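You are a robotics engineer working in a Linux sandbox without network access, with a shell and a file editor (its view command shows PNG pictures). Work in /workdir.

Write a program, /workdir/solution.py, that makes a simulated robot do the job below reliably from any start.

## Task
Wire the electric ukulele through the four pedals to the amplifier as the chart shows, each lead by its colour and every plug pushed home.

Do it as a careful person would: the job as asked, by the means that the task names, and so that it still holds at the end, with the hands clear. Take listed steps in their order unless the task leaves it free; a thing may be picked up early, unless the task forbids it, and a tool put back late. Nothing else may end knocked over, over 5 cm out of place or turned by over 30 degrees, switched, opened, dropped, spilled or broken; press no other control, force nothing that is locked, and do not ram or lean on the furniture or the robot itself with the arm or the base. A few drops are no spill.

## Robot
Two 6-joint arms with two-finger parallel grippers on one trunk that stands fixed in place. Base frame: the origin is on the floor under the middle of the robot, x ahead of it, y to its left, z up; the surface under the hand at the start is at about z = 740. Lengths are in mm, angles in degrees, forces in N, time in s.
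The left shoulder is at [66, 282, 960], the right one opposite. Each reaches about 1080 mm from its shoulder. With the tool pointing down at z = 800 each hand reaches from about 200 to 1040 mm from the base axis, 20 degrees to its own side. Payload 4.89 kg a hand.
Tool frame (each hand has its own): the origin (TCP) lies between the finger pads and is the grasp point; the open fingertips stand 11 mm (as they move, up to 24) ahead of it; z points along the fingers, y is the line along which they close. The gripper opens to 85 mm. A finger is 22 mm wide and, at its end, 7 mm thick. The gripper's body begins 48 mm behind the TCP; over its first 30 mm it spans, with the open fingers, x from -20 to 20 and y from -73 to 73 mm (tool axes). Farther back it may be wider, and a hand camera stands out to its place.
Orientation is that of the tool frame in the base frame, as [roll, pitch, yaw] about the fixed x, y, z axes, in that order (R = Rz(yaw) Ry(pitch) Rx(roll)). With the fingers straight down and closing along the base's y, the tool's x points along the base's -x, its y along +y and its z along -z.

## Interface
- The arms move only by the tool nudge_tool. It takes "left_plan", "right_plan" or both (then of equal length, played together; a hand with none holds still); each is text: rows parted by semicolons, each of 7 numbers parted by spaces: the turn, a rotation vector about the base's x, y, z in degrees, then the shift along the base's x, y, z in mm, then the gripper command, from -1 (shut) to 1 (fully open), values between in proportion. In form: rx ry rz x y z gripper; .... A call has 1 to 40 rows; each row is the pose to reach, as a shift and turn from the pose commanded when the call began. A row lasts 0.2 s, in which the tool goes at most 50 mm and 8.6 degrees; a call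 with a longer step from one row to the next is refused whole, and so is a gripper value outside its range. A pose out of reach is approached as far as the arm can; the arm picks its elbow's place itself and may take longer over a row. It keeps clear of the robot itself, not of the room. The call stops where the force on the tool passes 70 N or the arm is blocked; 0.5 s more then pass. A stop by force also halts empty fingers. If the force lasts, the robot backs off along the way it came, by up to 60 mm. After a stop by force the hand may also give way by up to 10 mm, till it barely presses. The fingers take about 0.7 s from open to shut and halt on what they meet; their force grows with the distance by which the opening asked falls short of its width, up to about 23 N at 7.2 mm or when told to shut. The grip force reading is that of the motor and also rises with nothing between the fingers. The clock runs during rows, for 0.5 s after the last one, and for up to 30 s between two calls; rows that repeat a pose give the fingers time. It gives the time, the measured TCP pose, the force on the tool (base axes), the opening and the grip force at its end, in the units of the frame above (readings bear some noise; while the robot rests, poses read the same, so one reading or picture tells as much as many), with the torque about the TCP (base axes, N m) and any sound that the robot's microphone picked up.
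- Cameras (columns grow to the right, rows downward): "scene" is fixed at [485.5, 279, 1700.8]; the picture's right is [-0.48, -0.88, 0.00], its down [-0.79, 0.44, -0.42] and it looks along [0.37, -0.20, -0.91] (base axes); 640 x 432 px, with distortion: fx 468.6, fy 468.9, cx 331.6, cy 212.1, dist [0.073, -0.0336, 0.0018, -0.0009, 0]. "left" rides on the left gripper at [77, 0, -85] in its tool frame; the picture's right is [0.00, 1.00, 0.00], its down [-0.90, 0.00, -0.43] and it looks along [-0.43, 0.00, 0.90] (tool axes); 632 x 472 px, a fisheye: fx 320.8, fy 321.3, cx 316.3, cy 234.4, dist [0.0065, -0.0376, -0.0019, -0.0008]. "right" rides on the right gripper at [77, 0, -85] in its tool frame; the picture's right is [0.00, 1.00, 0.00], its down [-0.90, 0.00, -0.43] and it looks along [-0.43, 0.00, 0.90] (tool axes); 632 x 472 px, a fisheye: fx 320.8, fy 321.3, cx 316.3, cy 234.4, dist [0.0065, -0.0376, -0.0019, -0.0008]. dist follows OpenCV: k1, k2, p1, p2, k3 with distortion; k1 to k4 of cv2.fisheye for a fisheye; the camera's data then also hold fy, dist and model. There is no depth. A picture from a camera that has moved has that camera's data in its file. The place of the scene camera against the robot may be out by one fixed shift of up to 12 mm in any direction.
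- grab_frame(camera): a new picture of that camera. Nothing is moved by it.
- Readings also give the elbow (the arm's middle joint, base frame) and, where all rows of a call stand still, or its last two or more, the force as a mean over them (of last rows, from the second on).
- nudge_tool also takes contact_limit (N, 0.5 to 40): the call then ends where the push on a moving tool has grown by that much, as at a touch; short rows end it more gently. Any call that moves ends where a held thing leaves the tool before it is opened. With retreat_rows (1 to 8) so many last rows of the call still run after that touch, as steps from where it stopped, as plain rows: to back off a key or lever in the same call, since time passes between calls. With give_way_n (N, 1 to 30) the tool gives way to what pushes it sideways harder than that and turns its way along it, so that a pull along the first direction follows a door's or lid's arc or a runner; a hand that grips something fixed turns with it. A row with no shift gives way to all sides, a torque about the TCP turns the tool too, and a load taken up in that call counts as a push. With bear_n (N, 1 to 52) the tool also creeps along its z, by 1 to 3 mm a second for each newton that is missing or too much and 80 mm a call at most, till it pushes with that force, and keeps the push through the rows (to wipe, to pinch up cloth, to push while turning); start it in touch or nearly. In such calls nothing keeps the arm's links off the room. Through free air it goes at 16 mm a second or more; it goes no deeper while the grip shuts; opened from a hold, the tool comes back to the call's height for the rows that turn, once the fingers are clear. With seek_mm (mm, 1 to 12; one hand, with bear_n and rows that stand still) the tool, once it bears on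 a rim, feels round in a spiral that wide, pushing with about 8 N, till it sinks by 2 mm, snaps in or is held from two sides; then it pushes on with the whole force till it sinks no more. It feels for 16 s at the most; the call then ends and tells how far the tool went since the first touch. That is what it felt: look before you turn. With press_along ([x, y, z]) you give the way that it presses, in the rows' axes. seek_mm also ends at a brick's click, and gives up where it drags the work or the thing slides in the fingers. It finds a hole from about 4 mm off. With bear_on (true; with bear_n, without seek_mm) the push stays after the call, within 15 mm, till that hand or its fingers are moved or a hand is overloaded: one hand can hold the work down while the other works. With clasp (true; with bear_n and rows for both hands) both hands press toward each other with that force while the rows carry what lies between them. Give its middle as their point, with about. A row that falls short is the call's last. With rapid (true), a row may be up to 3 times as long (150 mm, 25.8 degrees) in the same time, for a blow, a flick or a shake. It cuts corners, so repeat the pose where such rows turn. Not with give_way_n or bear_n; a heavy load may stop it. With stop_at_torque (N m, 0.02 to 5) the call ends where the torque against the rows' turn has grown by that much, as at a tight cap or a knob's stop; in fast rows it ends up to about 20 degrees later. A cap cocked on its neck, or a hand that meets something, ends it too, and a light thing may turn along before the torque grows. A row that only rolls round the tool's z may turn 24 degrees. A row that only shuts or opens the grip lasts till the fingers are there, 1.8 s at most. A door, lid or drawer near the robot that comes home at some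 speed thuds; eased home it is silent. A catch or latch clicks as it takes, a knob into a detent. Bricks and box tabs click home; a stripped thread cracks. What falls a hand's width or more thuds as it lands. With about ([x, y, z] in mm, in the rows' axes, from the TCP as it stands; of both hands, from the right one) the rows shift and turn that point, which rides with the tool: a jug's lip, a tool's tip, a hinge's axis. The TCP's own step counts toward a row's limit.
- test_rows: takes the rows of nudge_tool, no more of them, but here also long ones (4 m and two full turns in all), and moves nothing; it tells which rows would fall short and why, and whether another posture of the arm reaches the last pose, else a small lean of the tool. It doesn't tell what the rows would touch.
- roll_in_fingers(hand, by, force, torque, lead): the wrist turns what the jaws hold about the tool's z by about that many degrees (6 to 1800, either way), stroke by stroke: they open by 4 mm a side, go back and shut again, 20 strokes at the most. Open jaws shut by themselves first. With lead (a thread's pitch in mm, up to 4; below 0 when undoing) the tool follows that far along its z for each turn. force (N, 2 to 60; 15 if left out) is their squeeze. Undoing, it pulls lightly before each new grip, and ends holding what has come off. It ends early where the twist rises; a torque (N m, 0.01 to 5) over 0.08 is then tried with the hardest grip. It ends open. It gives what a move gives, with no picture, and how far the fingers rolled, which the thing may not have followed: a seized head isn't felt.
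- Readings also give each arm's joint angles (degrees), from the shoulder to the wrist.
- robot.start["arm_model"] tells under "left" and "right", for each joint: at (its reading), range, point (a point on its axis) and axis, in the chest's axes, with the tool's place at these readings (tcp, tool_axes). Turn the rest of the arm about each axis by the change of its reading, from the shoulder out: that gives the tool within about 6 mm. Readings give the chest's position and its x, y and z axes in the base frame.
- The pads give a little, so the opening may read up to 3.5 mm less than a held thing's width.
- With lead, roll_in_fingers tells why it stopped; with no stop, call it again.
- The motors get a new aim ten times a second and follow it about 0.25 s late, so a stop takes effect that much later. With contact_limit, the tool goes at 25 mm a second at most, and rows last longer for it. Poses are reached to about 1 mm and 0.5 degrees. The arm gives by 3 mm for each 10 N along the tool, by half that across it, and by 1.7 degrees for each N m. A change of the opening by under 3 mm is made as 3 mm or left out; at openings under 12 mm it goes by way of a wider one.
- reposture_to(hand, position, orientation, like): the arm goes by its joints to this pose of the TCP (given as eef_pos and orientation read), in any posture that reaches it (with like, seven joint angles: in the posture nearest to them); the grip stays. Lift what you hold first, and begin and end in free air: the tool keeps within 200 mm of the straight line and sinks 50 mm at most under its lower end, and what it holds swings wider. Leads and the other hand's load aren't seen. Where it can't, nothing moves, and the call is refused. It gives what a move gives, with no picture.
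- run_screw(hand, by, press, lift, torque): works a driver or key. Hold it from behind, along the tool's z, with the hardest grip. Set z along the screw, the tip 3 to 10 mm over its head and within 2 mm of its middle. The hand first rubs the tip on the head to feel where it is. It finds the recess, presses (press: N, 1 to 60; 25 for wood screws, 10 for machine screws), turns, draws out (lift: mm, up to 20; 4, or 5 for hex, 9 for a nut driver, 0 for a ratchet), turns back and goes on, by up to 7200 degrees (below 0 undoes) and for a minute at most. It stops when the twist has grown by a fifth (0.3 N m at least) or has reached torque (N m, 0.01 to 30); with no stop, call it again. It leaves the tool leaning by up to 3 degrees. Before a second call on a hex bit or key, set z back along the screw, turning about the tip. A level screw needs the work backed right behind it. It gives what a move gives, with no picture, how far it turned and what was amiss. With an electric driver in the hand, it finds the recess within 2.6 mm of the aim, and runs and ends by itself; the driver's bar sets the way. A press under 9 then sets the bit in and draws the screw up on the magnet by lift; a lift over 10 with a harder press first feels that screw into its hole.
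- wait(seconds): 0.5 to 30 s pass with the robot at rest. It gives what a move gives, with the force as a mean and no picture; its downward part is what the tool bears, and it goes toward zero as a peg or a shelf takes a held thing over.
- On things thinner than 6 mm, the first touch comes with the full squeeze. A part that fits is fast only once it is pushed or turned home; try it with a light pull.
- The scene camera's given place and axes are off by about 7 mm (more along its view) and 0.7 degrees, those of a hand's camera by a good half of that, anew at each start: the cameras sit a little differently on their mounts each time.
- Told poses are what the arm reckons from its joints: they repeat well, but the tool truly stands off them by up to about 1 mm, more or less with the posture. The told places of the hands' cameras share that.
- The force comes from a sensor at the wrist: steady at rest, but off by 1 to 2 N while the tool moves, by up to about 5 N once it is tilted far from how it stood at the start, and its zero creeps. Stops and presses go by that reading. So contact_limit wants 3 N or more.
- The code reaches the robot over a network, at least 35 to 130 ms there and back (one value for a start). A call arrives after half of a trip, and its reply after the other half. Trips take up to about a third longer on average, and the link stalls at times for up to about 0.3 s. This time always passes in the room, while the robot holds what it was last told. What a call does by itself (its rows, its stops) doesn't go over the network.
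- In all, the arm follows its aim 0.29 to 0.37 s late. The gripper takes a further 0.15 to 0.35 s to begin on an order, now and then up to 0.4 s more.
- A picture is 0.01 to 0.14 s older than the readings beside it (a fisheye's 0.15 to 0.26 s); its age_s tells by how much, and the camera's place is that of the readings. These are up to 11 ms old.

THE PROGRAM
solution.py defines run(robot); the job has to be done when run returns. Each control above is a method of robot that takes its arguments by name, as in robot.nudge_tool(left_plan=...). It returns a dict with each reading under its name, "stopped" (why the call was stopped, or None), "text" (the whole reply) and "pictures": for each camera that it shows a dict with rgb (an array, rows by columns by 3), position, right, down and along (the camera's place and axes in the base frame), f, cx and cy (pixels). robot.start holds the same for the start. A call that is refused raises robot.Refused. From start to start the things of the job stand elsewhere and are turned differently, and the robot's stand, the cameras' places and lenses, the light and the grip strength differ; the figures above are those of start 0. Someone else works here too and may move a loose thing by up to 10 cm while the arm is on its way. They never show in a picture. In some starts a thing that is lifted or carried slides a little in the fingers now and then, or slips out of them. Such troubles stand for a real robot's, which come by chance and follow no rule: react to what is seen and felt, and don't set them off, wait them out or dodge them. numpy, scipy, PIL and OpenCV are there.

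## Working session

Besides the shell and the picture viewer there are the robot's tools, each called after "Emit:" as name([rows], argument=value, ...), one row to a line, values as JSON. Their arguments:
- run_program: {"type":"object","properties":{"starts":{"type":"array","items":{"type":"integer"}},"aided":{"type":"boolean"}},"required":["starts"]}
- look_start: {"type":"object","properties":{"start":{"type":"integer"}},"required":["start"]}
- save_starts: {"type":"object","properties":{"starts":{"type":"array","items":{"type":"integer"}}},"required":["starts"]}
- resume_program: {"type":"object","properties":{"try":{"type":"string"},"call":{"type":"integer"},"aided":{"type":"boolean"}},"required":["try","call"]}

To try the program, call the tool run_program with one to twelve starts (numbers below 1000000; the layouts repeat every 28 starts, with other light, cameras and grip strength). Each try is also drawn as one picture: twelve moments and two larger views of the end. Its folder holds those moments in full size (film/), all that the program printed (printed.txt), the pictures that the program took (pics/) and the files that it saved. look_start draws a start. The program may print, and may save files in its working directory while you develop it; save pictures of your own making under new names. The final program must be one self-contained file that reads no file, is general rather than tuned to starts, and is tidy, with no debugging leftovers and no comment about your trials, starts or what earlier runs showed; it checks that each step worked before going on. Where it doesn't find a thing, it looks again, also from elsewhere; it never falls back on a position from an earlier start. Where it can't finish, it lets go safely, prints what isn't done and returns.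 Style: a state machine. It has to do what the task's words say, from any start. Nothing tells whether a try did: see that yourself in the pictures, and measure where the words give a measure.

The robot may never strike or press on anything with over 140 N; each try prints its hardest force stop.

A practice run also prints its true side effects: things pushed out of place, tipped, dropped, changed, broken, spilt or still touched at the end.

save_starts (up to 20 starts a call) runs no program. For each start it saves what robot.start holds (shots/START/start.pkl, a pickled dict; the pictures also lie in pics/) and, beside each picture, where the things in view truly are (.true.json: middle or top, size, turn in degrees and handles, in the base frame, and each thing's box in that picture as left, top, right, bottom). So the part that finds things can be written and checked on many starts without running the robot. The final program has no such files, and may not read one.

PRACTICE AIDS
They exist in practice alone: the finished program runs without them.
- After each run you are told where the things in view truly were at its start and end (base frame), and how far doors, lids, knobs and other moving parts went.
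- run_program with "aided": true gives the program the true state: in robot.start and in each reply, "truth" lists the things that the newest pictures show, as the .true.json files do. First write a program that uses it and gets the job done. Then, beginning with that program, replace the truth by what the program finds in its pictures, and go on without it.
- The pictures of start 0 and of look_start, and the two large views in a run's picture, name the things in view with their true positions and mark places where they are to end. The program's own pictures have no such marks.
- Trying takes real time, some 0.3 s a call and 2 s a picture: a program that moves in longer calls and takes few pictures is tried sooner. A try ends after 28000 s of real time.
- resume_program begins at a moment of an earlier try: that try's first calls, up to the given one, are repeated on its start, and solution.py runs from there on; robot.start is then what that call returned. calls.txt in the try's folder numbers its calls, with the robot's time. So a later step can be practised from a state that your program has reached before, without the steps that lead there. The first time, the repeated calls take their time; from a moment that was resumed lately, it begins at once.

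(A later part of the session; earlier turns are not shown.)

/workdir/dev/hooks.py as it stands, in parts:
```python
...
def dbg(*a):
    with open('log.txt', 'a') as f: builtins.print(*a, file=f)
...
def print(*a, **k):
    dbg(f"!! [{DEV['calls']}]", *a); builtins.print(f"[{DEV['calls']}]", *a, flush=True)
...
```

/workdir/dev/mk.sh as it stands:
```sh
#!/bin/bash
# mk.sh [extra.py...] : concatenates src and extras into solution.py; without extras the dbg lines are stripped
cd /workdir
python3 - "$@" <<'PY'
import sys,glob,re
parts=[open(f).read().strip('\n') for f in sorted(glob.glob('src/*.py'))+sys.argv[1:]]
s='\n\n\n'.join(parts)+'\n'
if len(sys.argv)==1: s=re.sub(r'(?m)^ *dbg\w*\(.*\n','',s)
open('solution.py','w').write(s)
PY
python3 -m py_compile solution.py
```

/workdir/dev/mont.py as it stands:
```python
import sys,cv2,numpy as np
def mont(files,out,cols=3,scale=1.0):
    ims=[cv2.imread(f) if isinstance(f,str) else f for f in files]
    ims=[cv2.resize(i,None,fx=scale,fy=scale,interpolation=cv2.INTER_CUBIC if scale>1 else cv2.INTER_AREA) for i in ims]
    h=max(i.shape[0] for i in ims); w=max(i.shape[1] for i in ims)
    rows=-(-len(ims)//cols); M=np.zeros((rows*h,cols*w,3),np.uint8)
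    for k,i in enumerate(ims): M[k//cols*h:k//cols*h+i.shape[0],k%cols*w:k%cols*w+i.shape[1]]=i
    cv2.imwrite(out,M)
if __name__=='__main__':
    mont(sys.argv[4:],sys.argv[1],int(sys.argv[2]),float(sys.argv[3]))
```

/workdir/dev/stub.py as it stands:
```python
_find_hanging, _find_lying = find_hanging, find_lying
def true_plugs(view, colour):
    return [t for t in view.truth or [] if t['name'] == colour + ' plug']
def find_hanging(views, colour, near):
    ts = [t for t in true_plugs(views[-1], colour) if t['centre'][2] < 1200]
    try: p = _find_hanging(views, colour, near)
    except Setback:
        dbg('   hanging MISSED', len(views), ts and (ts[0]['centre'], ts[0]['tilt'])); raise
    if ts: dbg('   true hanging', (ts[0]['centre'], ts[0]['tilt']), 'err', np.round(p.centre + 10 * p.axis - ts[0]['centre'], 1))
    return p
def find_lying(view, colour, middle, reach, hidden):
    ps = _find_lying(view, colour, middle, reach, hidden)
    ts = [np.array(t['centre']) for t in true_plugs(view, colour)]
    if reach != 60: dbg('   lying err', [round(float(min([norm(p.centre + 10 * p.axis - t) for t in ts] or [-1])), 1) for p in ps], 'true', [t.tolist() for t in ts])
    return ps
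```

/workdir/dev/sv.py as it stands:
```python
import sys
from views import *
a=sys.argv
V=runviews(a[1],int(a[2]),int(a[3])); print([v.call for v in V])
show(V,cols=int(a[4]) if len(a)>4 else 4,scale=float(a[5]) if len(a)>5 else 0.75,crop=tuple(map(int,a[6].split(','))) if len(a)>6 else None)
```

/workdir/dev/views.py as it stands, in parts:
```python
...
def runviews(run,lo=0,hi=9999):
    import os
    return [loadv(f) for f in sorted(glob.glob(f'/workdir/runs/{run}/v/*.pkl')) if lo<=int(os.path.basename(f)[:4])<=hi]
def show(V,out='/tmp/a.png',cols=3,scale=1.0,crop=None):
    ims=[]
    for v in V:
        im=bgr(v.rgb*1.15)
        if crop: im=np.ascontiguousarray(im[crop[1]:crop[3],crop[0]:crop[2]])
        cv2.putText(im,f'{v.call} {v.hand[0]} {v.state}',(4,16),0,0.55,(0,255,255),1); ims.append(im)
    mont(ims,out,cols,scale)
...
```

```bash
cd /workdir && cp dev/solution_v_final3.py solution.py; for s in 533 539 548; do echo "=== $s"; grep -v "lying err\|^pinch\|^labels\|^moved\|stand_out\|stopped in row" runs/053_start$s/log.txt | awk -v c=$([ $s = 533 ] && echo white || echo red) '/^\[/{on=($0 ~ c)} on||/INJECT moved/' | cut -c1-170; done
```

```text
=== 533
INJECT moved red [66. 11.  0.]
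INJECT moved black [-21. -72.   0.]
[100] t=286 real=266 find white
[103] t=292 real=271 pick_up white
closed left 14.4 [ 0.2  0.5 18.8] [ 1.    -0.004  0.028]
[113] t=348 real=321 take white
   true hanging ([842.0, -6.0, 966.0], 2) err [ 1.  -0.3  0.4]
azimuth -140 22
closed right 14.4 [ 3.7 -0.5 17.1] [ 0.645 -0.     0.764]
[126] t=370 real=339 dangle white
[130] t=394 real=364 take white
   true hanging ([823.0, 1.0, 965.0], 1) err [-0.1 -0.  -1.3]
azimuth 140 21
closed left 14.4 [ 4.4  0.3 16.6] [ 0.649 -0.001  0.761]
[141] t=412 real=380 insert white
hold [-0.4 -0.6  0. ] [-0.2 -0.9 -0.1] 0.53 0.53
marks [(array([-1.9, -0.7,  0. ]), np.float64(0.94))]
PUSHED white left 150 0 depth 31.1 snap [ 1.4 -1.2  3.3] [[0.1, -0.1, -19.0]]
[151] t=467 real=434 insert white
INJECT slip white right insert [ 749. -288.  991.]
   [152] thud None
LOST right
[156] t=479 real=440 unplug white
closed left 14.4 [ 4.2  0.1 16.3] [0.643 0.001 0.766]
   [163] pop None
PULLED None 14.4 [ 1.1 -1.6  1.7]
[163] t=500 real=451 take white
   true hanging ([840.0, -3.0, 963.0], 13) err [ 1.3 -0.4  0.1]
azimuth -140 34
closed right 14.4 [ 4.  -0.4 16.2] [0.646 0.001 0.763]
[180] t=555 real=502 insert white
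hold [ 0.2 -0.5  0.7] [ 0.8 -0.4  0.2] 0.52 0.51
marks [(array([0.4, 0. , 0. ]), np.float64(0.92))]
PUSHED white left 150 0 depth 30.0 snap [ 1.3 -2.3  4.8] [[-0.5, 0.4, -18.5]]
[191] t=612 real=557 insert white
relocated [ 751.7 -195.2  840. ]
hold [ 3.6 -0.9 11.9] [-5.4 -0.4 17.8] 0.42 0.57
marks [(array([ 0.1, -1.4,  0. ]), np.float64(0.88))]
PUSHED white right -150 0 depth 26.9 None [-1.  -0.5  1.6] [[-0.9, -0.2, -15.7]]
closed right 14.0 [ 4.   0.1 16. ] [ 0.645 -0.005  0.764]
PRESSED 26.9 27.6 False [-3.   1.   3.4]
[464] t=1494 real=1315 inspect white
[482] t=1519 real=1335 finish white
!! [483] Not done: these leads are not home at both ends: white
!! [483] END time 1523.6 real 1336
=== 539
INJECT moved red [-29.  53.   0.]
INJECT moved black [-41.  44.   0.]
[100] t=285 real=274 find red
[103] t=291 real=280 pick_up red
closed right 14.5 [ 0.2  0.4 19. ] [ 0.999  0.001 -0.034]
[113] t=348 real=330 take red
   true hanging ([838.0, 3.0, 966.0], 2) err [ 0.5 -0.8 -1.8]
azimuth 140 24
closed left 14.5 [ 4.   0.5 15.7] [ 0.643 -0.003  0.766]
[127] t=370 real=350 dangle red
[131] t=395 real=377 take red
   true hanging ([820.0, -2.0, 964.0], 1) err [ 1.1  0.2 -0.8]
azimuth -140 22
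closed right 14.5 [ 4.  -0.2 17.3] [0.641 0.006 0.768]
[142] t=411 real=392 insert red
hold [-1.2 -0.2  1.3] [-1.1  0.   1.2] 0.6 0.6
marks [(array([0.1, 0.8, 0. ]), np.float64(0.96))]
PUSHED red right -150 0 depth 34.0 snap [ 1.  -2.4 -2.2] [[-0.5, -0.2, -21.3]]
[152] t=472 real=451 insert red
INJECT slip red left insert [749. 407. 942.]
   [153] thud None
LOST left
[157] t=484 real=458 unplug red
closed right 14.5 [ 3.8 -0.  16.6] [ 0.644 -0.001  0.765]
   [163] pop None
PULLED None 14.5 [ 0.9 -2.6 -2.4]
[163] t=505 real=469 take red
   true hanging ([845.0, -7.0, 965.0], 4) err [ 0.5 -0.4 -1.8]
azimuth 140 21
closed left 14.5 [ 4.2  0.1 16.1] [ 0.643 -0.001  0.766]
[180] t=561 real=526 insert red
hold [-0.  -0.3  3.6] [ 1.9 -0.4  1.9] 0.59 0.58
marks [(array([0.5, 0.2, 0. ]), np.float64(0.95))]
PUSHED red right -150 0 depth 28.6 snap [ 1.4 -3.   0.6] [[-1.1, -0.6, -18.8]]
[191] t=624 real=591 insert red
relocated [726.  343.9 776.5]
hold [-0.3  0.1  0.2] [ 1.   0.2 -1. ] 0.52 0.52
marks [(array([ 1.1, -1.2,  0. ]), np.float64(0.78))]
PUSHED red left 150 0 depth 26.8 None [ 1.5 -0.4  1.9] [[-2.0, 2.0, -26.8]]
closed left 13.9 [ 4.  -0.2 16.7] [0.643 0.001 0.766]
PRESSED 26.8 28.1 False [ 2.  -0.3  2. ]
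[454] t=1514 real=1344 inspect red
[473] t=1540 real=1363 finish red
!! [474] Not done: these leads are not home at both ends: red
!! [474] END time 1544.8 real 1365
=== 548
INJECT moved red [78. 46.  0.]
INJECT moved black [-51. -63.   0.]
[126] t=356 real=325 find red
[129] t=361 real=331 pick_up red
closed right 14.5 [-0.1 -0.3 18. ] [ 1.     0.    -0.025]
[139] t=423 real=379 take red
   true hanging ([838.0, 3.0, 964.0], 2) err [-0.2  1.  -1.9]
azimuth 140 23
closed left 14.5 [ 3.9  0.2 16.1] [ 0.649 -0.003  0.761]
[153] t=447 real=398 dangle red
[157] t=472 real=423 take red
   true hanging ([820.0, -2.0, 964.0], 0) err [-0.3  0.8 -1. ]
azimuth -140 23
closed right 14.5 [ 4.  -0.1 16.7] [0.647 0.005 0.762]
[168] t=490 real=438 insert red
hold [-1.1  1.   1.5] [-1.1  1.2  1.5] 0.56 0.56
marks [(array([-0.6, -0.4, -0. ]), np.float64(0.99))]
PUSHED red right -150 0 depth 30.9 snap [0.4 0.  3.8] [[-0.4, -0.6, -18.4]]
[178] t=547 real=494 insert red
INJECT slip red left insert [748. 308. 942.]
   [179] thud None
LOST left
[183] t=559 real=500 unplug red
closed right 14.5 [ 4.4 -0.2 16.9] [0.645 0.001 0.764]
   [189] pop None
PULLED None 14.5 [0.1 0.6 0.6]
[189] t=580 real=510 take red
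   true hanging ([843.0, -8.0, 964.0], 5) err [-0.2  1.3 -2.1]
azimuth 140 24
closed left 14.5 [ 3.5 -0.4 15.6] [ 0.645 -0.002  0.764]
[206] t=635 real=563 insert red
hold [-0.5  0.9  2.8] [0.2 1.1 2.3] 0.58 0.57
marks [(array([-0.3, -0.1,  0. ]), np.float64(0.99))]
PUSHED red right -150 0 depth 30.1 snap [0.1 0.3 3.6] [[0.1, -0.5, -18.6]]
[216] t=694 real=617 insert red
relocated [688.  247.6 776.5]
hold [-0.7  0.7  0.7] [ 0.7  1.  -0.6] 0.54 0.54
marks [(array([ 1.1, -0.7, -0. ]), np.float64(0.77))]
PUSHED red left 150 0 depth 27.3 None [-0.2 -1.9  2.4] [[-0.6, 1.1, -15.8]]
closed left 14.5 [ 3.9 -0.3 16.3] [ 0.641 -0.003  0.767]
PRESSED 27.3 28.1 False [-1.  -3.8  3.9]
[477] t=1554 real=1350 inspect red
[496] t=1583 real=1369 finish red
!! [497] Not done: these leads are not home at both ends: red
!! [497] END time 1587.0 real 1370
```

```bash
cd /workdir && cat > dev/t3.py <<'EOF'
from views import *
V=runviews('053_start539',140,205)[:]
V=[v for v in V if v.call>=142]
print([v.call for v in V])
V2=runviews('053_start548',214,228)+runviews('053_start533',189,204)
show(V[-11:]+V2,cols=5,scale=0.6)
EOF
dev/py t3.py
```

```text
[145, 147, 171, 173, 175, 177, 179, 183, 185, 193, 195, 197]
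```

View /tmp/a.png

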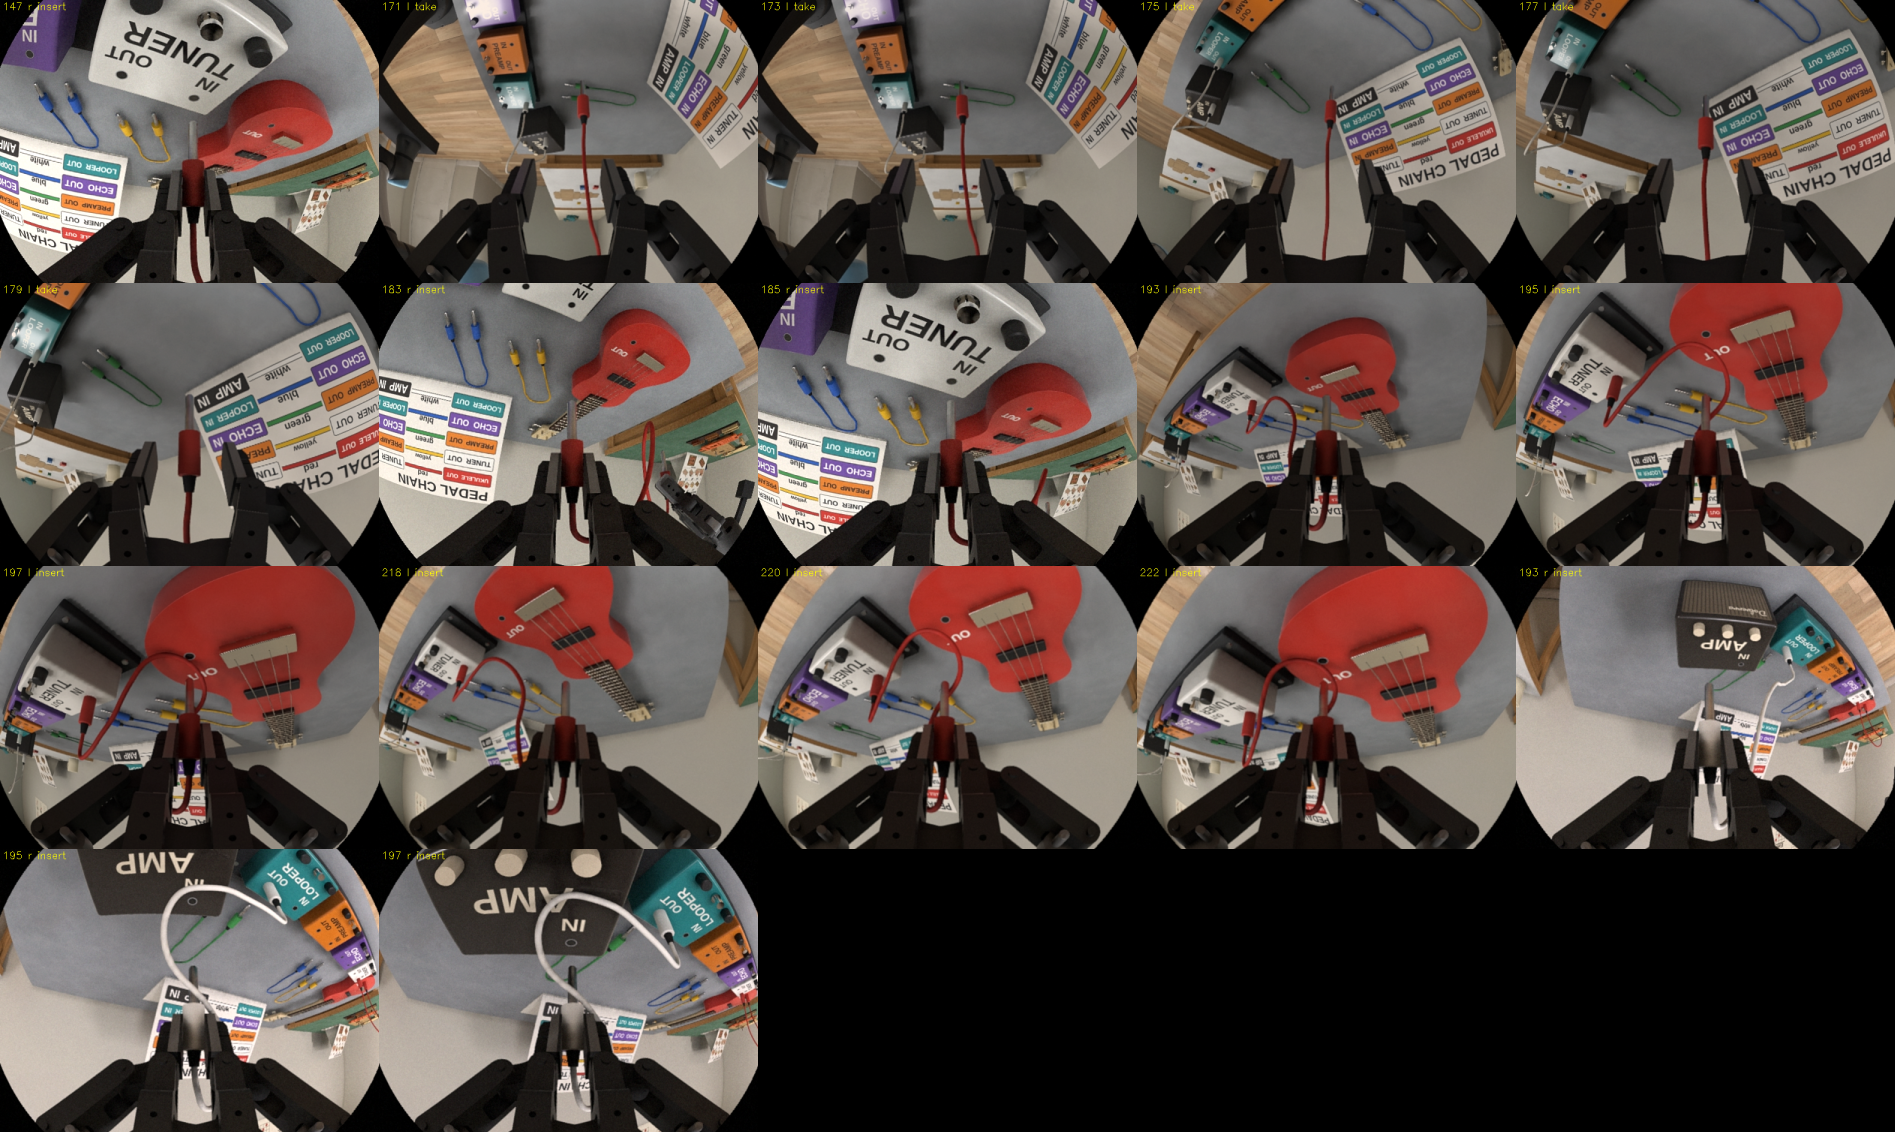

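```bash
cd /workdir && cat > dev/x.py <<'EOF'
RESUME='/workdir/runs/053_start539/s/0163_take.pkl'
def PATCH(job): job.ready['right']=False
def AT(job,name):
    if job.lead.colour!='red': return False
    dbg('   T',[(a['name'],a['centre'],a.get('turn_deg',a.get('turn'))) for a in job.rig.reading.get('truth',[]) if a['name'].startswith('red')])
EOF
dev/mk.sh dev/hooks.py dev/stub.py dev/x.py; grep -h "INJECT slip" runs/053_*/log.txt | wc -l; for s in 530 536 542 545 551; do echo "== $s"; grep "INJECT\|^!!\|CAUGHT\|PRESSED\|unplug" runs/053_start$s/log.txt | cut -c1-130 | head -24; done
```

```text
22
== 530
INJECT moved red [ 84. -47.   0.]
INJECT moved black [64.  8.  0.]
INJECT lead moved [11. 41.  0.]
INJECT slide left [ 4.8  0.  -0.7] -10
INJECT slide right [-1.2 -0.  -4.1] -2
INJECT slip white right insert [ 744. -389.  990.]
[159] t=482 real=474 unplug white
INJECT slip blue left insert [816.  12. 994.]
INJECT lead moved [ 87. -10.   0.]
INJECT slide left [-0.4  0.   2. ] -5
INJECT slide right [ 2.4 -0.   1.6] -11
INJECT slip green right take [ 828.  -34. 1353.]
CAUGHT left [701. 101. 825.] [672.  96. 859.] [ 6.2 -0.8 -1.2]
!! [443] All leads are wired.
!! [443] END time 1418.5 real 1348
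== 536
INJECT moved red [-45. -54.   0.]
INJECT moved black [-70. -10.   0.]
INJECT slip white left take [ 828.   33. 1352.]
INJECT slip green right insert [747. -72. 941.]
[183] t=561 real=512 unplug green
INJECT lead moved [-73.  65.   0.]
INJECT slide left [3.9 0.  3.1] 2
INJECT slide right [ 0.9 -0.   2.3] -12
INJECT lead moved [ 49. -52.   0.]
INJECT slide left [ 3.  -0.   3.7] 2
INJECT slide right [ 3.4  0.  -3.3] 5
INJECT slip yellow right insert [ 858.    2. 1332.]
!! [413] take: the hanging yellow plug is not seen
!! [423] take: the hanging yellow plug is not seen
!! [433] take: the hanging yellow plug is not seen
!! [522] All leads are wired.
!! [522] END time 1628.4 real 1506
== 542
INJECT moved red [-46. -67.   0.]
INJECT moved black [-56.  45.   0.]
INJECT lead moved [51. 16.  0.]
INJECT slide left [-0.5  0.  -5.1] -8
INJECT slide right [-3.9  0.  -0.3] -7
INJECT slip red right take [ 858.  -35. 1353.]
PRESSED 20.0 30.9 True [ 0.9 -2.9  2.6]
INJECT lead moved [14. 39.  0.]
INJECT slide left [ 4.2 -0.  -3.5] 5
INJECT slide right [-1.3 -0.  -4.6] -7
PRESSED 22.5 30.4 True [-1.7 -2.3  1.3]
PRESSED 8.0 10.2 False [-2.1 -0.6  2.7]
PRESSED 10.2 30.8 True [-2.8 -0.4  3.6]
CAUGHT right [ 751. -153.  826.] [ 712. -139.  879.] [ 3.1 -1.3 -5.8]
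CAUGHT right [ 734. -147.  844.] [ 696. -149.  869.] [ 3.9  0.2 -4.8]
CAUGHT right [ 729. -145.  855.] [ 798. -144.  889.] [-2.5  1.1 -7. ]
CAUGHT right [ 743. -138.  858.] [730. -76. 883.] [ 1.9 -0.6 -5.3]
CAUGHT right [ 738. -130.  865.] [ 732. -179.  865.] [ 1.7  6.7 -3.4]
CAUGHT right [ 732. -146.  874.] [ 722. -144.  879.] [ 2.4 -0.2 -5.2]
CAUGHT right [ 721. -144.  885.] [ 719. -145.  880.] [ 3.4  0.1 -6.9]
CAUGHT right [ 728. -144.  885.] [ 760. -142.  892.] [-2.3 -1.5 -7.9]
CAUGHT right [ 742. -136.  894.] [ 734. -122.  894.] [ 1.4 -1.8 -9. ]
CAUGHT right [ 733. -131.  898.] [ 731. -134.  895.] [ 3.   5.  -9.3]
CAUGHT right [ 729. -128.  901.] [ 727. -129.  895.] [  3.9   0.5 -10.6]
== 545
INJECT moved red [-38. -86.   0.]
INJECT moved black [52. 79.  0.]
INJECT slip white right insert [ 858.    2. 1331.]
!! [122] insert: the amplifier's socket is not seen
!! [130] insert: the amplifier's socket is not seen
!! [138] insert: the amplifier's socket is not seen
INJECT slip red right take [ 828.  -35. 1352.]
INJECT lead moved [ -6. -55.   0.]
INJECT slide left [-1.8  0.  -2.9] 9
INJECT slide right [-5.8  0.   1.4] 12
PRESSED 9.7 31.0 True [ 1.2 -1.   2.8]
INJECT slip yellow right insert [747.  52. 941.]
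[343] t=1124 real=1035 unplug yellow
INJECT lead moved [ 17. -60.   0.]
INJECT slide left [ 3.7  0.  -1.8] 4
INJECT slide right [3.8 0.  6. ] -6
PRESSED 10.9 31.8 True [-2.1 -1.1  1.7]
[451] t=1522 real=1425 unplug white
!! [492] insert: the amplifier's socket is not seen
!! [500] insert: the amplifier's socket is not seen
!! [508] insert: the amplifier's socket is not seen
[511] t=1741 real=1645 unplug white
!! [551] insert: the amplifier's socket is not seen
!! [559] insert: the amplifier's socket is not seen
== 551
INJECT moved red [93. 14.  0.]
INJECT moved black [-49.  78.   0.]
INJECT slip white right insert [ 748. -487.  991.]
[96] t=266 real=267 unplug white
INJECT slip red right take [ 830.  -32. 1352.]
INJECT lead moved [-16. -43.   0.]
INJECT slide left [-1.  -0.   4.6] -9
INJECT slide right [5.3 0.  1.2] 0
INJECT lead moved [-75. -32.   0.]
!! [321] take: the hanging yellow plug is not seen
!! [331] take: the hanging yellow plug is not seen
!! [341] take: the hanging yellow plug is not seen
INJECT slip green right insert [816.  -5. 988.]
INJECT slide left [-5.1  0.   5.4] 7
INJECT slide right [ 1.4 -0.  -1.1] 6
!! [501] All leads are wired.
!! [501] END time 1570.0 real 1465
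```

Emit:
resume_program(try="053_start539", call=163, aided=true)

```text
start 539: the program ran to its end; ended at 704 s after 53 calls; force stops 0; side effects: none; picture: runs/054_start539/film.png
truly, at the start (base frame, mm): red lead middle [957.0, -108.0, 743.0]; red plug middle [842.0, -79.0, 747.0], turned -92.0 degrees; red plug middle [841.0, -129.0, 747.0], turned -92.0 degrees; yellow lead middle [959.0, 285.0, 743.0]; yellow plug middle [847.0, 251.0, 747.0], turned -60.0 degrees; yellow plug middle [871.0, 207.0, 747.0], turned -60.0 degrees; green lead middle [954.0, -242.0, 743.0]; green plug middle [847.0, -194.0, 747.0], turned -102.0 degrees; green plug middle [836.0, -243.0, 747.0], turned -102.0 degrees; blue lead middle [950.0, 137.0, 743.0]; blue plug middle [833.0, 127.0, 747.0], turned -72.0 degrees; blue plug middle [848.0, 79.0, 747.0], turned -72.0 degrees; white lead middle [945.0, -2.0, 743.0]; white plug middle [830.0, 24.0, 747.0], turned -91.0 degrees; white plug middle [830.0, -26.0, 747.0], turned -91.0 degrees; practice amplifier middle [740.0, -359.0, 795.0], turned -70.0 degrees
truly, at the end (base frame, mm): red lead middle [774.0, 271.0, 853.0]; red plug middle [725.0, 345.0, 782.0], turned 140.0 degrees; red plug middle [713.0, 233.0, 796.0], turned -14.0 degrees; yellow lead middle [958.0, 286.0, 743.0]; yellow plug middle [847.0, 249.0, 747.0], turned -56.0 degrees; yellow plug middle [871.0, 207.0, 747.0], turned -60.0 degrees; green lead middle [954.0, -242.0, 743.0]; green plug middle [847.0, -194.0, 747.0], turned -102.0 degrees; green plug middle [836.0, -243.0, 747.0], turned -102.0 degrees; blue lead middle [950.0, 137.0, 743.0]; blue plug middle [833.0, 127.0, 747.0], turned -72.0 degrees;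 blue plug middle [848.0, 79.0, 747.0], turned -72.0 degrees; white lead middle [717.0, -243.0, 922.0]; white plug middle [713.0, -213.0, 796.0], turned -57.0 degrees; white plug middle [759.0, -316.0, 844.0], turned 161.0 degrees; practice amplifier middle [740.0, -359.0, 795.0], turned -70.0 degrees
[216] END time 704.5 real 570
```

```bash
cd /workdir && sed -i 's/053_start539\/s\/0163/053_start548\/s\/0189/' dev/x.py && dev/mk.sh dev/hooks.py dev/stub.py dev/x.py; sed -n 165,237p src/30_sight.py; dev/py sv.py 053_start545 114 123 4 0.7
```

```text
def find_ukulele(view, near):
    """The socket in the ukulele's red body, and the room that the body takes."""
    points = patch(np.r_[near[:2], UKULELE_FACE_Z], 240, 4)
    body = cv2.blur(tint(view.sample(view.rgb, points), UKULELE), (15, 15)) > 0.8
    if body.sum() > 100:
        for point, score in socket_marks(view, np.median(points[body], axis=0), 130, 0.5):
            if score > 0.75 and face_tint(view, point, UKULELE) > 0.7:
                return point, Box.standing(point + [70, 55, 0], 0, (270, 180, 46), TABLE_Z)
    raise Setback("the ukulele's socket is not seen")


def find_amplifier(view, near):
    """The amplifier's socket and box, found by its pale knobs and lettering on the dark top."""
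    pale = np.vstack([grid([-41, -35], [-37, -31, -3, 3, 31, 37], [AMP_FACE_Z + 11]).reshape(-1, 3),
                      grid([-7], [-17, -10, 8, 22], [AMP_FACE_Z]).reshape(-1, 3), [(14, 32, AMP_FACE_Z)]])
    dark = np.vstack([grid([-38], [-53, -17, 17, 53] * 2, [AMP_FACE_Z + 6]).reshape(-1, 3),
                      grid([15, 30, 44], [-48, -20, 8, 52], [AMP_FACE_Z]).reshape(-1, 3),
                      grid([-10], [-48, 48], [AMP_FACE_Z]).reshape(-1, 3)])
    paleness = cv2.blur(ramp(view.rgb.min(axis=-1), 45, 140) + ramp(view.rgb.max(axis=-1), 45, 170), (5, 5)) / 2
    place, score = match([view], [paleness], pale, dark, near[0] + np.arange(-190, 150, 5),
                         near[1] + np.arange(-220, 180, 5), np.arange(-72, 73, 8))
    box = Box.standing(place, place[2], AMP_SIZE, TABLE_Z)
    marks = socket_marks(view, np.r_[box.pose.out(AMP_SOCKET)[:2], AMP_FACE_Z], 7)
    if score < 0.55 or not marks:
        raise Setback("the amplifier's socket is not seen")
    return marks[0][0], box


LOOSE = {UKULELE: find_ukulele, AMPLIFIER: find_amplifier}


# ------------------------------------------------------------------------------------------- chart

LEAD_COLOURS = ("red", "yellow", "green", "blue", "white")
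CHART_LEAN, CHART_SIZE = 30.0, (420.0, 310.0)
CHART_ROWS, CHART_COLUMN = 38.0 + 48.0 * np.arange(4, -1, -1), 129.0


def on_chart(across, up):
    """Points on the chart, which faces -x and has the middle of its foot at the origin."""
    flat = grid(across, up).reshape(-1, 2)
    return flat[:, :1] * Y + flat[:, 1:] * (sin(CHART_LEAN) * X + cos(CHART_LEAN) * Z) + TABLE_Z * Z


def read_chart(views):
    """The chart's rows as (device out, lead, device in), devices by their colour, and the chart's box."""
    labels = on_chart([side * CHART_COLUMN + d for side in (-1, 1) for d in (-60, 60)],
                      np.r_[CHART_ROWS - 11, CHART_ROWS + 11])
    paper = np.vstack([on_chart([-160, -100, 100, 160], np.r_[CHART_ROWS + 24, CHART_ROWS[-1] - 26]),
                       on_chart([-203, 203], CHART_ROWS), on_chart([-53, 53], CHART_ROWS + 15)])
    inks = [1 - view.rgb.min(axis=-1) / cv2.dilate(view.rgb.max(axis=-1) + 1, np.ones((25, 25))) for view in views]
    place, _ = match(views, [cv2.blur(ink, (3, 3)) for ink in inks], labels, paper,
                     np.arange(900, 1260, 7), np.arange(-350, 350, 10), np.arange(-40, 41, 4))
    frame = Pose(np.r_[place[:2], 0], turn(Z, place[2]))

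    def colours(view, across, up):
        return view.sample(view.rgb, (frame.p + on_chart(across, up) @ frame.R.T)[None])

    def column(middle, width, height, names):
        likeness = np.zeros((len(CHART_ROWS), len(names)))
        for view, (row, up) in itertools.product(views, enumerate(CHART_ROWS)):
            cell = colours(view, middle + np.linspace(-width, width, 25), up + np.linspace(-height, height, 7))
            cell *= 170 / (np.median(colours(view, [-53, -45, 45, 53], up + np.array([-16, 16])), axis=1) + 1)
            likeness[row] += [0.2 if name == "white" else tint(cell, name).mean() for name in names]
        if sorted(likeness.argmax(axis=1)) != list(range(len(names))):
            raise Setback("the chart cannot be read")
        return [names[i] for i in likeness.argmax(axis=1)]

    rows = zip(column(CHART_COLUMN, 60, 14, (UKULELE,) + PEDALS), column(0, 45, 4, LEAD_COLOURS),
               column(-CHART_COLUMN, 60, 14, (AMPLIFIER,) + PEDALS))
    middle = frame.out(on_chart([0], [CHART_SIZE[1] / 2])[0])
    return list(rows), Box(Pose(middle, frame.R @ turn(Y, CHART_LEAN)), np.r_[3, CHART_SIZE] / 2)
[116, 118, 120, 122]
```

View /tmp/a.png

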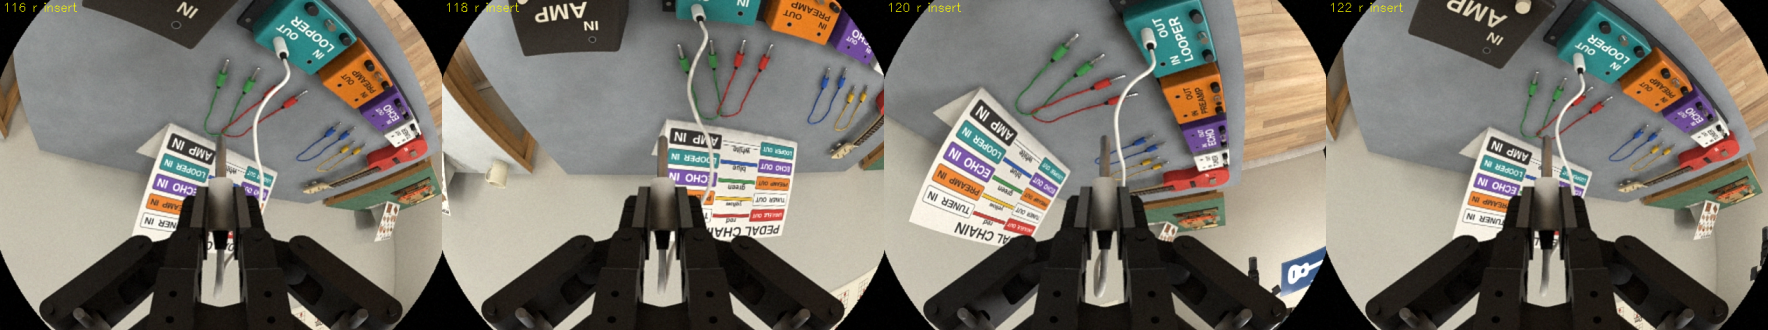

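Emit:
resume_program(try="053_start548", call=189, aided=true)

```text
start 548: the program ran to its end; ended at 781 s after 59 calls; force stops 0; side effects: none; picture: runs/055_start548/film.png
truly, at the start (base frame, mm): red lead middle [936.0, -161.0, 743.0]; red plug middle [819.0, -169.0, 747.0], turned -74.0 degrees; red plug middle [833.0, -217.0, 747.0], turned -74.0 degrees; yellow lead middle [997.0, 103.0, 743.0]; yellow plug middle [884.0, 136.0, 747.0], turned -97.0 degrees; yellow plug middle [880.0, 87.0, 747.0], turned -92.0 degrees; green lead middle [996.0, -291.0, 743.0]; green plug middle [881.0, -264.0, 747.0], turned -91.0 degrees; green plug middle [880.0, -314.0, 747.0], turned -91.0 degrees; blue lead middle [933.0, 40.0, 743.0]; blue plug middle [816.0, 34.0, 747.0], turned -75.0 degrees; blue plug middle [829.0, -14.0, 747.0], turned -75.0 degrees; white lead middle [943.0, -64.0, 743.0]; white plug middle [825.0, -70.0, 747.0], turned -75.0 degrees; white plug middle [838.0, -118.0, 747.0], turned -75.0 degrees; practice amplifier middle [691.0, -447.0, 795.0], turned -83.0 degrees
truly, at the end (base frame, mm): red lead middle [753.0, 180.0, 859.0]; red plug middle [689.0, 247.0, 782.0], turned 132.0 degrees; red plug middle [713.0, 133.0, 796.0], turned -11.0 degrees; yellow lead middle [997.0, 103.0, 743.0]; yellow plug middle [884.0, 136.0, 747.0], turned -97.0 degrees; yellow plug middle [880.0, 87.0, 747.0], turned -92.0 degrees; green lead middle [996.0, -291.0, 743.0]; green plug middle [881.0, -264.0, 747.0], turned -91.0 degrees; green plug middle [880.0, -314.0, 747.0], turned -91.0 degrees; blue lead middle [933.0, 40.0, 743.0]; blue plug middle [816.0, 34.0, 747.0], turned -75.0 degrees; blue plug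 middle [829.0, -14.0, 747.0], turned -75.0 degrees; white lead middle [669.0, -349.0, 903.0]; white plug middle [713.0, -313.0, 796.0], turned -55.0 degrees; white plug middle [720.0, -409.0, 844.0], turned -125.0 degrees; practice amplifier middle [691.0, -447.0, 795.0], turned -83.0 degrees
[248] END time 781.2 real 603
```

```bash
cd /workdir && grep -v "lying err\|^pinch\|^labels\|^moved\|stand_out\|stopped in row" runs/053_start542/log.txt | tail -52 | head -36 | cut -c1-150; dev/py sv.py 053_start542 236 299 4 0.7; ls runs/053_start542/film
```

```text
marks [(array([-0.5, -0.1,  0. ]), np.float64(0.97))]
PUSHED red left 150 0 depth 29.1 snap [-0.2 -1.1  2.4] [[-1.0, 0.7, -20.1]]
[187] t=592 real=549 find blue
[190] t=598 real=554 pick_up blue
INJECT lead moved [14. 39.  0.]
closed left 14.4 [ 0.1 -0.2 18.7] [ 0.999 -0.003  0.043]
[201] t=654 real=602 take blue
   true hanging ([872.0, -5.0, 969.0], 2) err [-0.6  1.1 -1.4]
azimuth -140 24
closed right 14.0 [ 4.5 -0.3 16.6] [0.646 0.005 0.763]
[213] t=673 real=620 dangle blue
[217] t=698 real=646 take blue
   true hanging ([854.0, 0.0, 967.0], 1) err [-0.1  1.  -1.5]
azimuth 140 24
closed left 14.4 [ 3.8  0.3 16.5] [ 0.649 -0.005  0.761]
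[229] t=716 real=662 insert blue
INJECT slide left [ 4.2 -0.  -3.5] 5
INJECT slide right [-1.3 -0.  -4.6] -7
hold [-4.6  0.5  3.7] [-6.6  0.5  5.6] 0.58 0.49
marks [(array([-0.2,  0.2,  0. ]), np.float64(0.94))]
PUSHED blue left 150 0 depth 22.5 None [ 1.2 -0.5 -3.4] [[-0.2, -0.2, -12.4]]
closed left 14.4 [ 4.4 -0.7 15.9] [0.644 0.001 0.765]
PRESSED 22.5 30.4 True [-1.7 -2.3  1.3]
[244] t=777 real=718 insert blue
hold [1.7 0.5 5. ] [1.4 0.5 5.2] 0.57 0.38
marks [(array([ 0.4, -0.3,  0. ]), np.float64(0.94))]
PUSHED blue right -200 0 depth 2.0 None [-0.7  2.3  7.5] [[0.0, 0.3, -0.4]]
PUSHED blue right -200 6 depth 2.2 None [ 0.5 -0.2  7.9] [[-0.5, 0.2, 0.0]]
PUSHED blue right -200 -6 depth 8.0 None [-0.5  0.4  1.7] [[0.7, 3.9, -4.7]]
closed right 14.4 [ 4.4 -0.2 16.3] [ 0.64  -0.     0.768]
PRESSED 8.0 10.2 False [-2.1 -0.6  2.7]
closed right 14.4 [ 4.  -0.2 17.2] [ 0.64  -0.003  0.768]
PRESSED 10.2 30.8 True [-2.8 -0.4  3.6]
CAUGHT right [ 751. -153.  826.] [ 712. -139.  879.] [ 3.1 -1.3 -5.8]
CAUGHT right [ 734. -147.  844.] [ 696. -149.  869.] [ 3.9  0.2 -4.8]
CAUGHT right [ 729. -145.  855.] [ 798. -144.  889.] [-2.5  1.1 -7. ]
[246, 248]
00_0s.png
01_26s.png
02_61s.png
03_90s.png
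04_144s.png
05_208s.png
06_283s.png
07_366s.png
08_466s.png
09_592s.png
10_781s.png
11_934s.png
```

View /tmp/a.png

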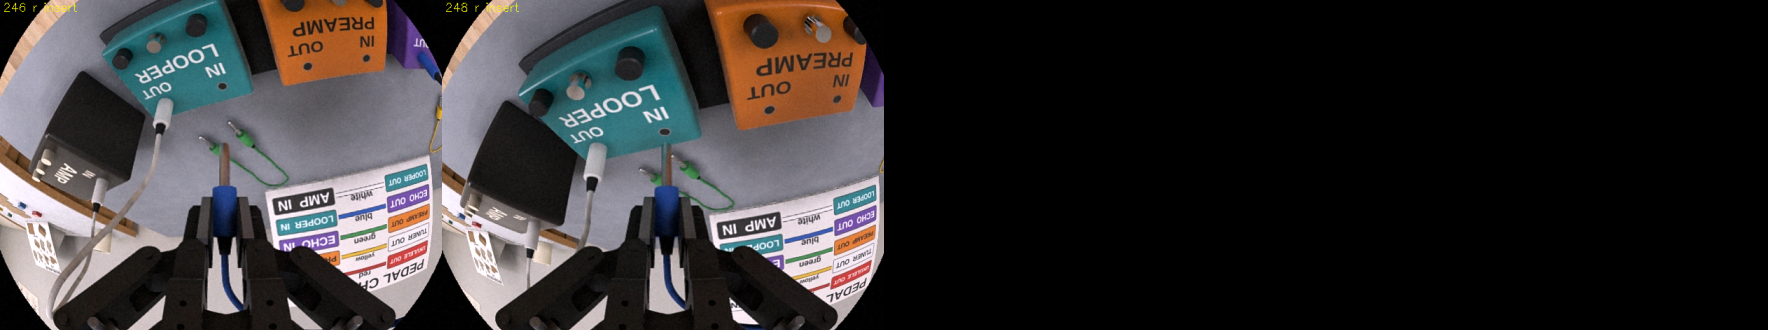

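View /workdir/runs/053_start542/film.png

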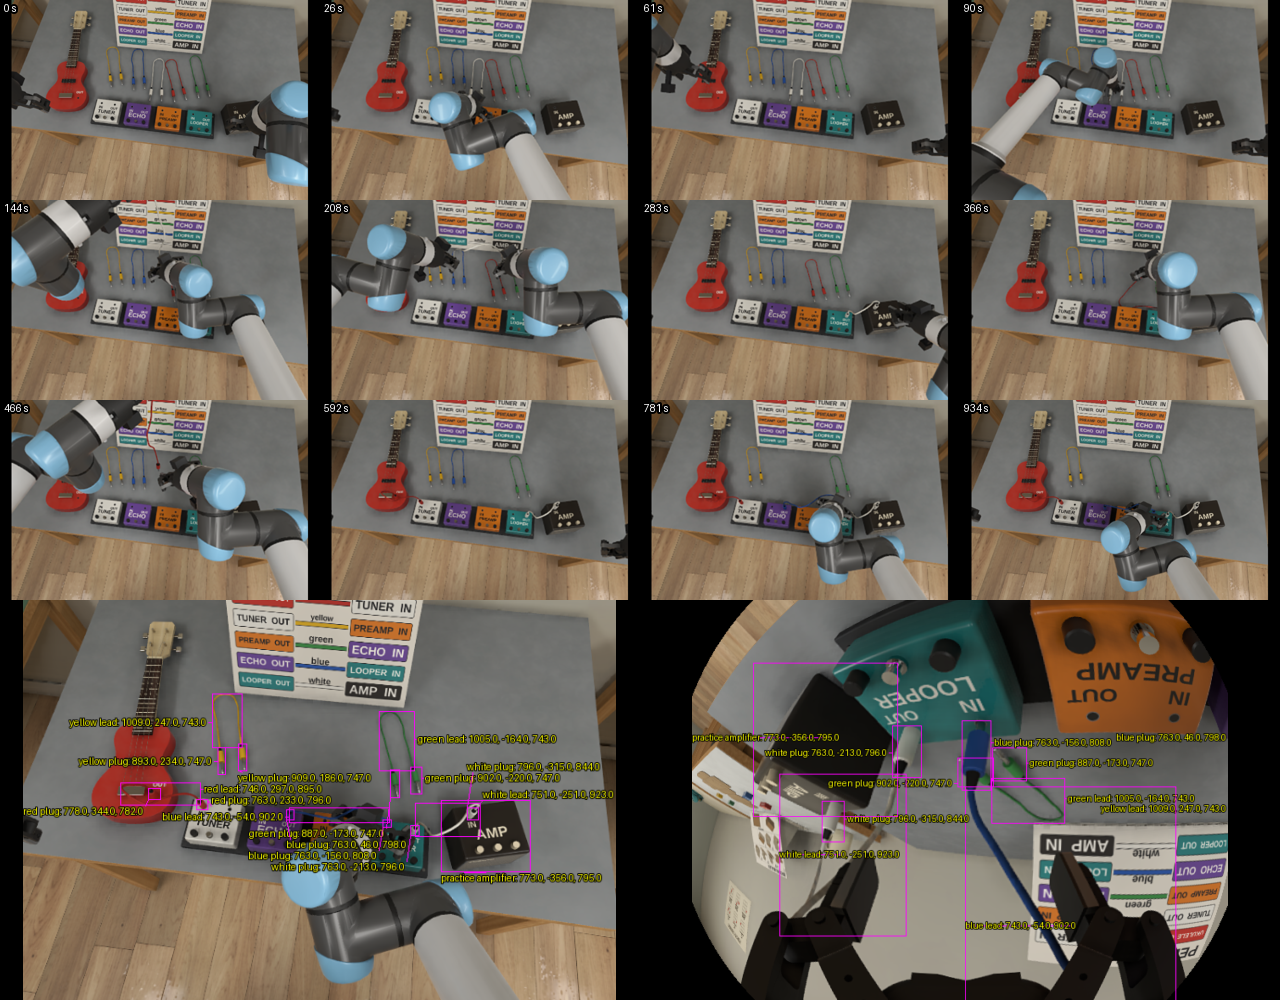

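```bash
cd /workdir && ls dev src && wc -l src/*.py && cat dev/mk.sh
```

```text
dev:
base.py
cam.py
e.py
ed.py
fake.py
fake_dbg.py
gain.py
good_019.py
hooks.py
hov.py
hov2.py
inject2.py
inject3.py
kin.py
lydump.py
lyeval.py
lymiss.py
lyrule.py
mk.sh
mont.py
py
reachmap.py
solution_v_final1.py
solution_v_final2.py
solution_v_final3.py
stub.py
surveys.py
sv.py
t.py
t2.py
t3.py
t48.py
t500.py
t84.py
t84b.py
views.py
x.py
y.py

src:
10_core.py
20_rig.py
30_sight.py
40_plugs.py
50_plan.py
60_job.py
  243 src/10_core.py
  153 src/20_rig.py
  237 src/30_sight.py
  218 src/40_plugs.py
  158 src/50_plan.py
  674 src/60_job.py
 1683 total
#!/bin/bash
# mk.sh [extra.py...] : concatenates src and extras into solution.py; without extras the dbg lines are stripped
cd /workdir
python3 - "$@" <<'PY'
import sys,glob,re
parts=[open(f).read().strip('\n') for f in sorted(glob.glob('src/*.py'))+sys.argv[1:]]
s='\n\n\n'.join(parts)+'\n'
if len(sys.argv)==1: s=re.sub(r'(?m)^ *dbg\w*\(.*\n','',s)
open('solution.py','w').write(s)
PY
python3 -m py_compile solution.py
```

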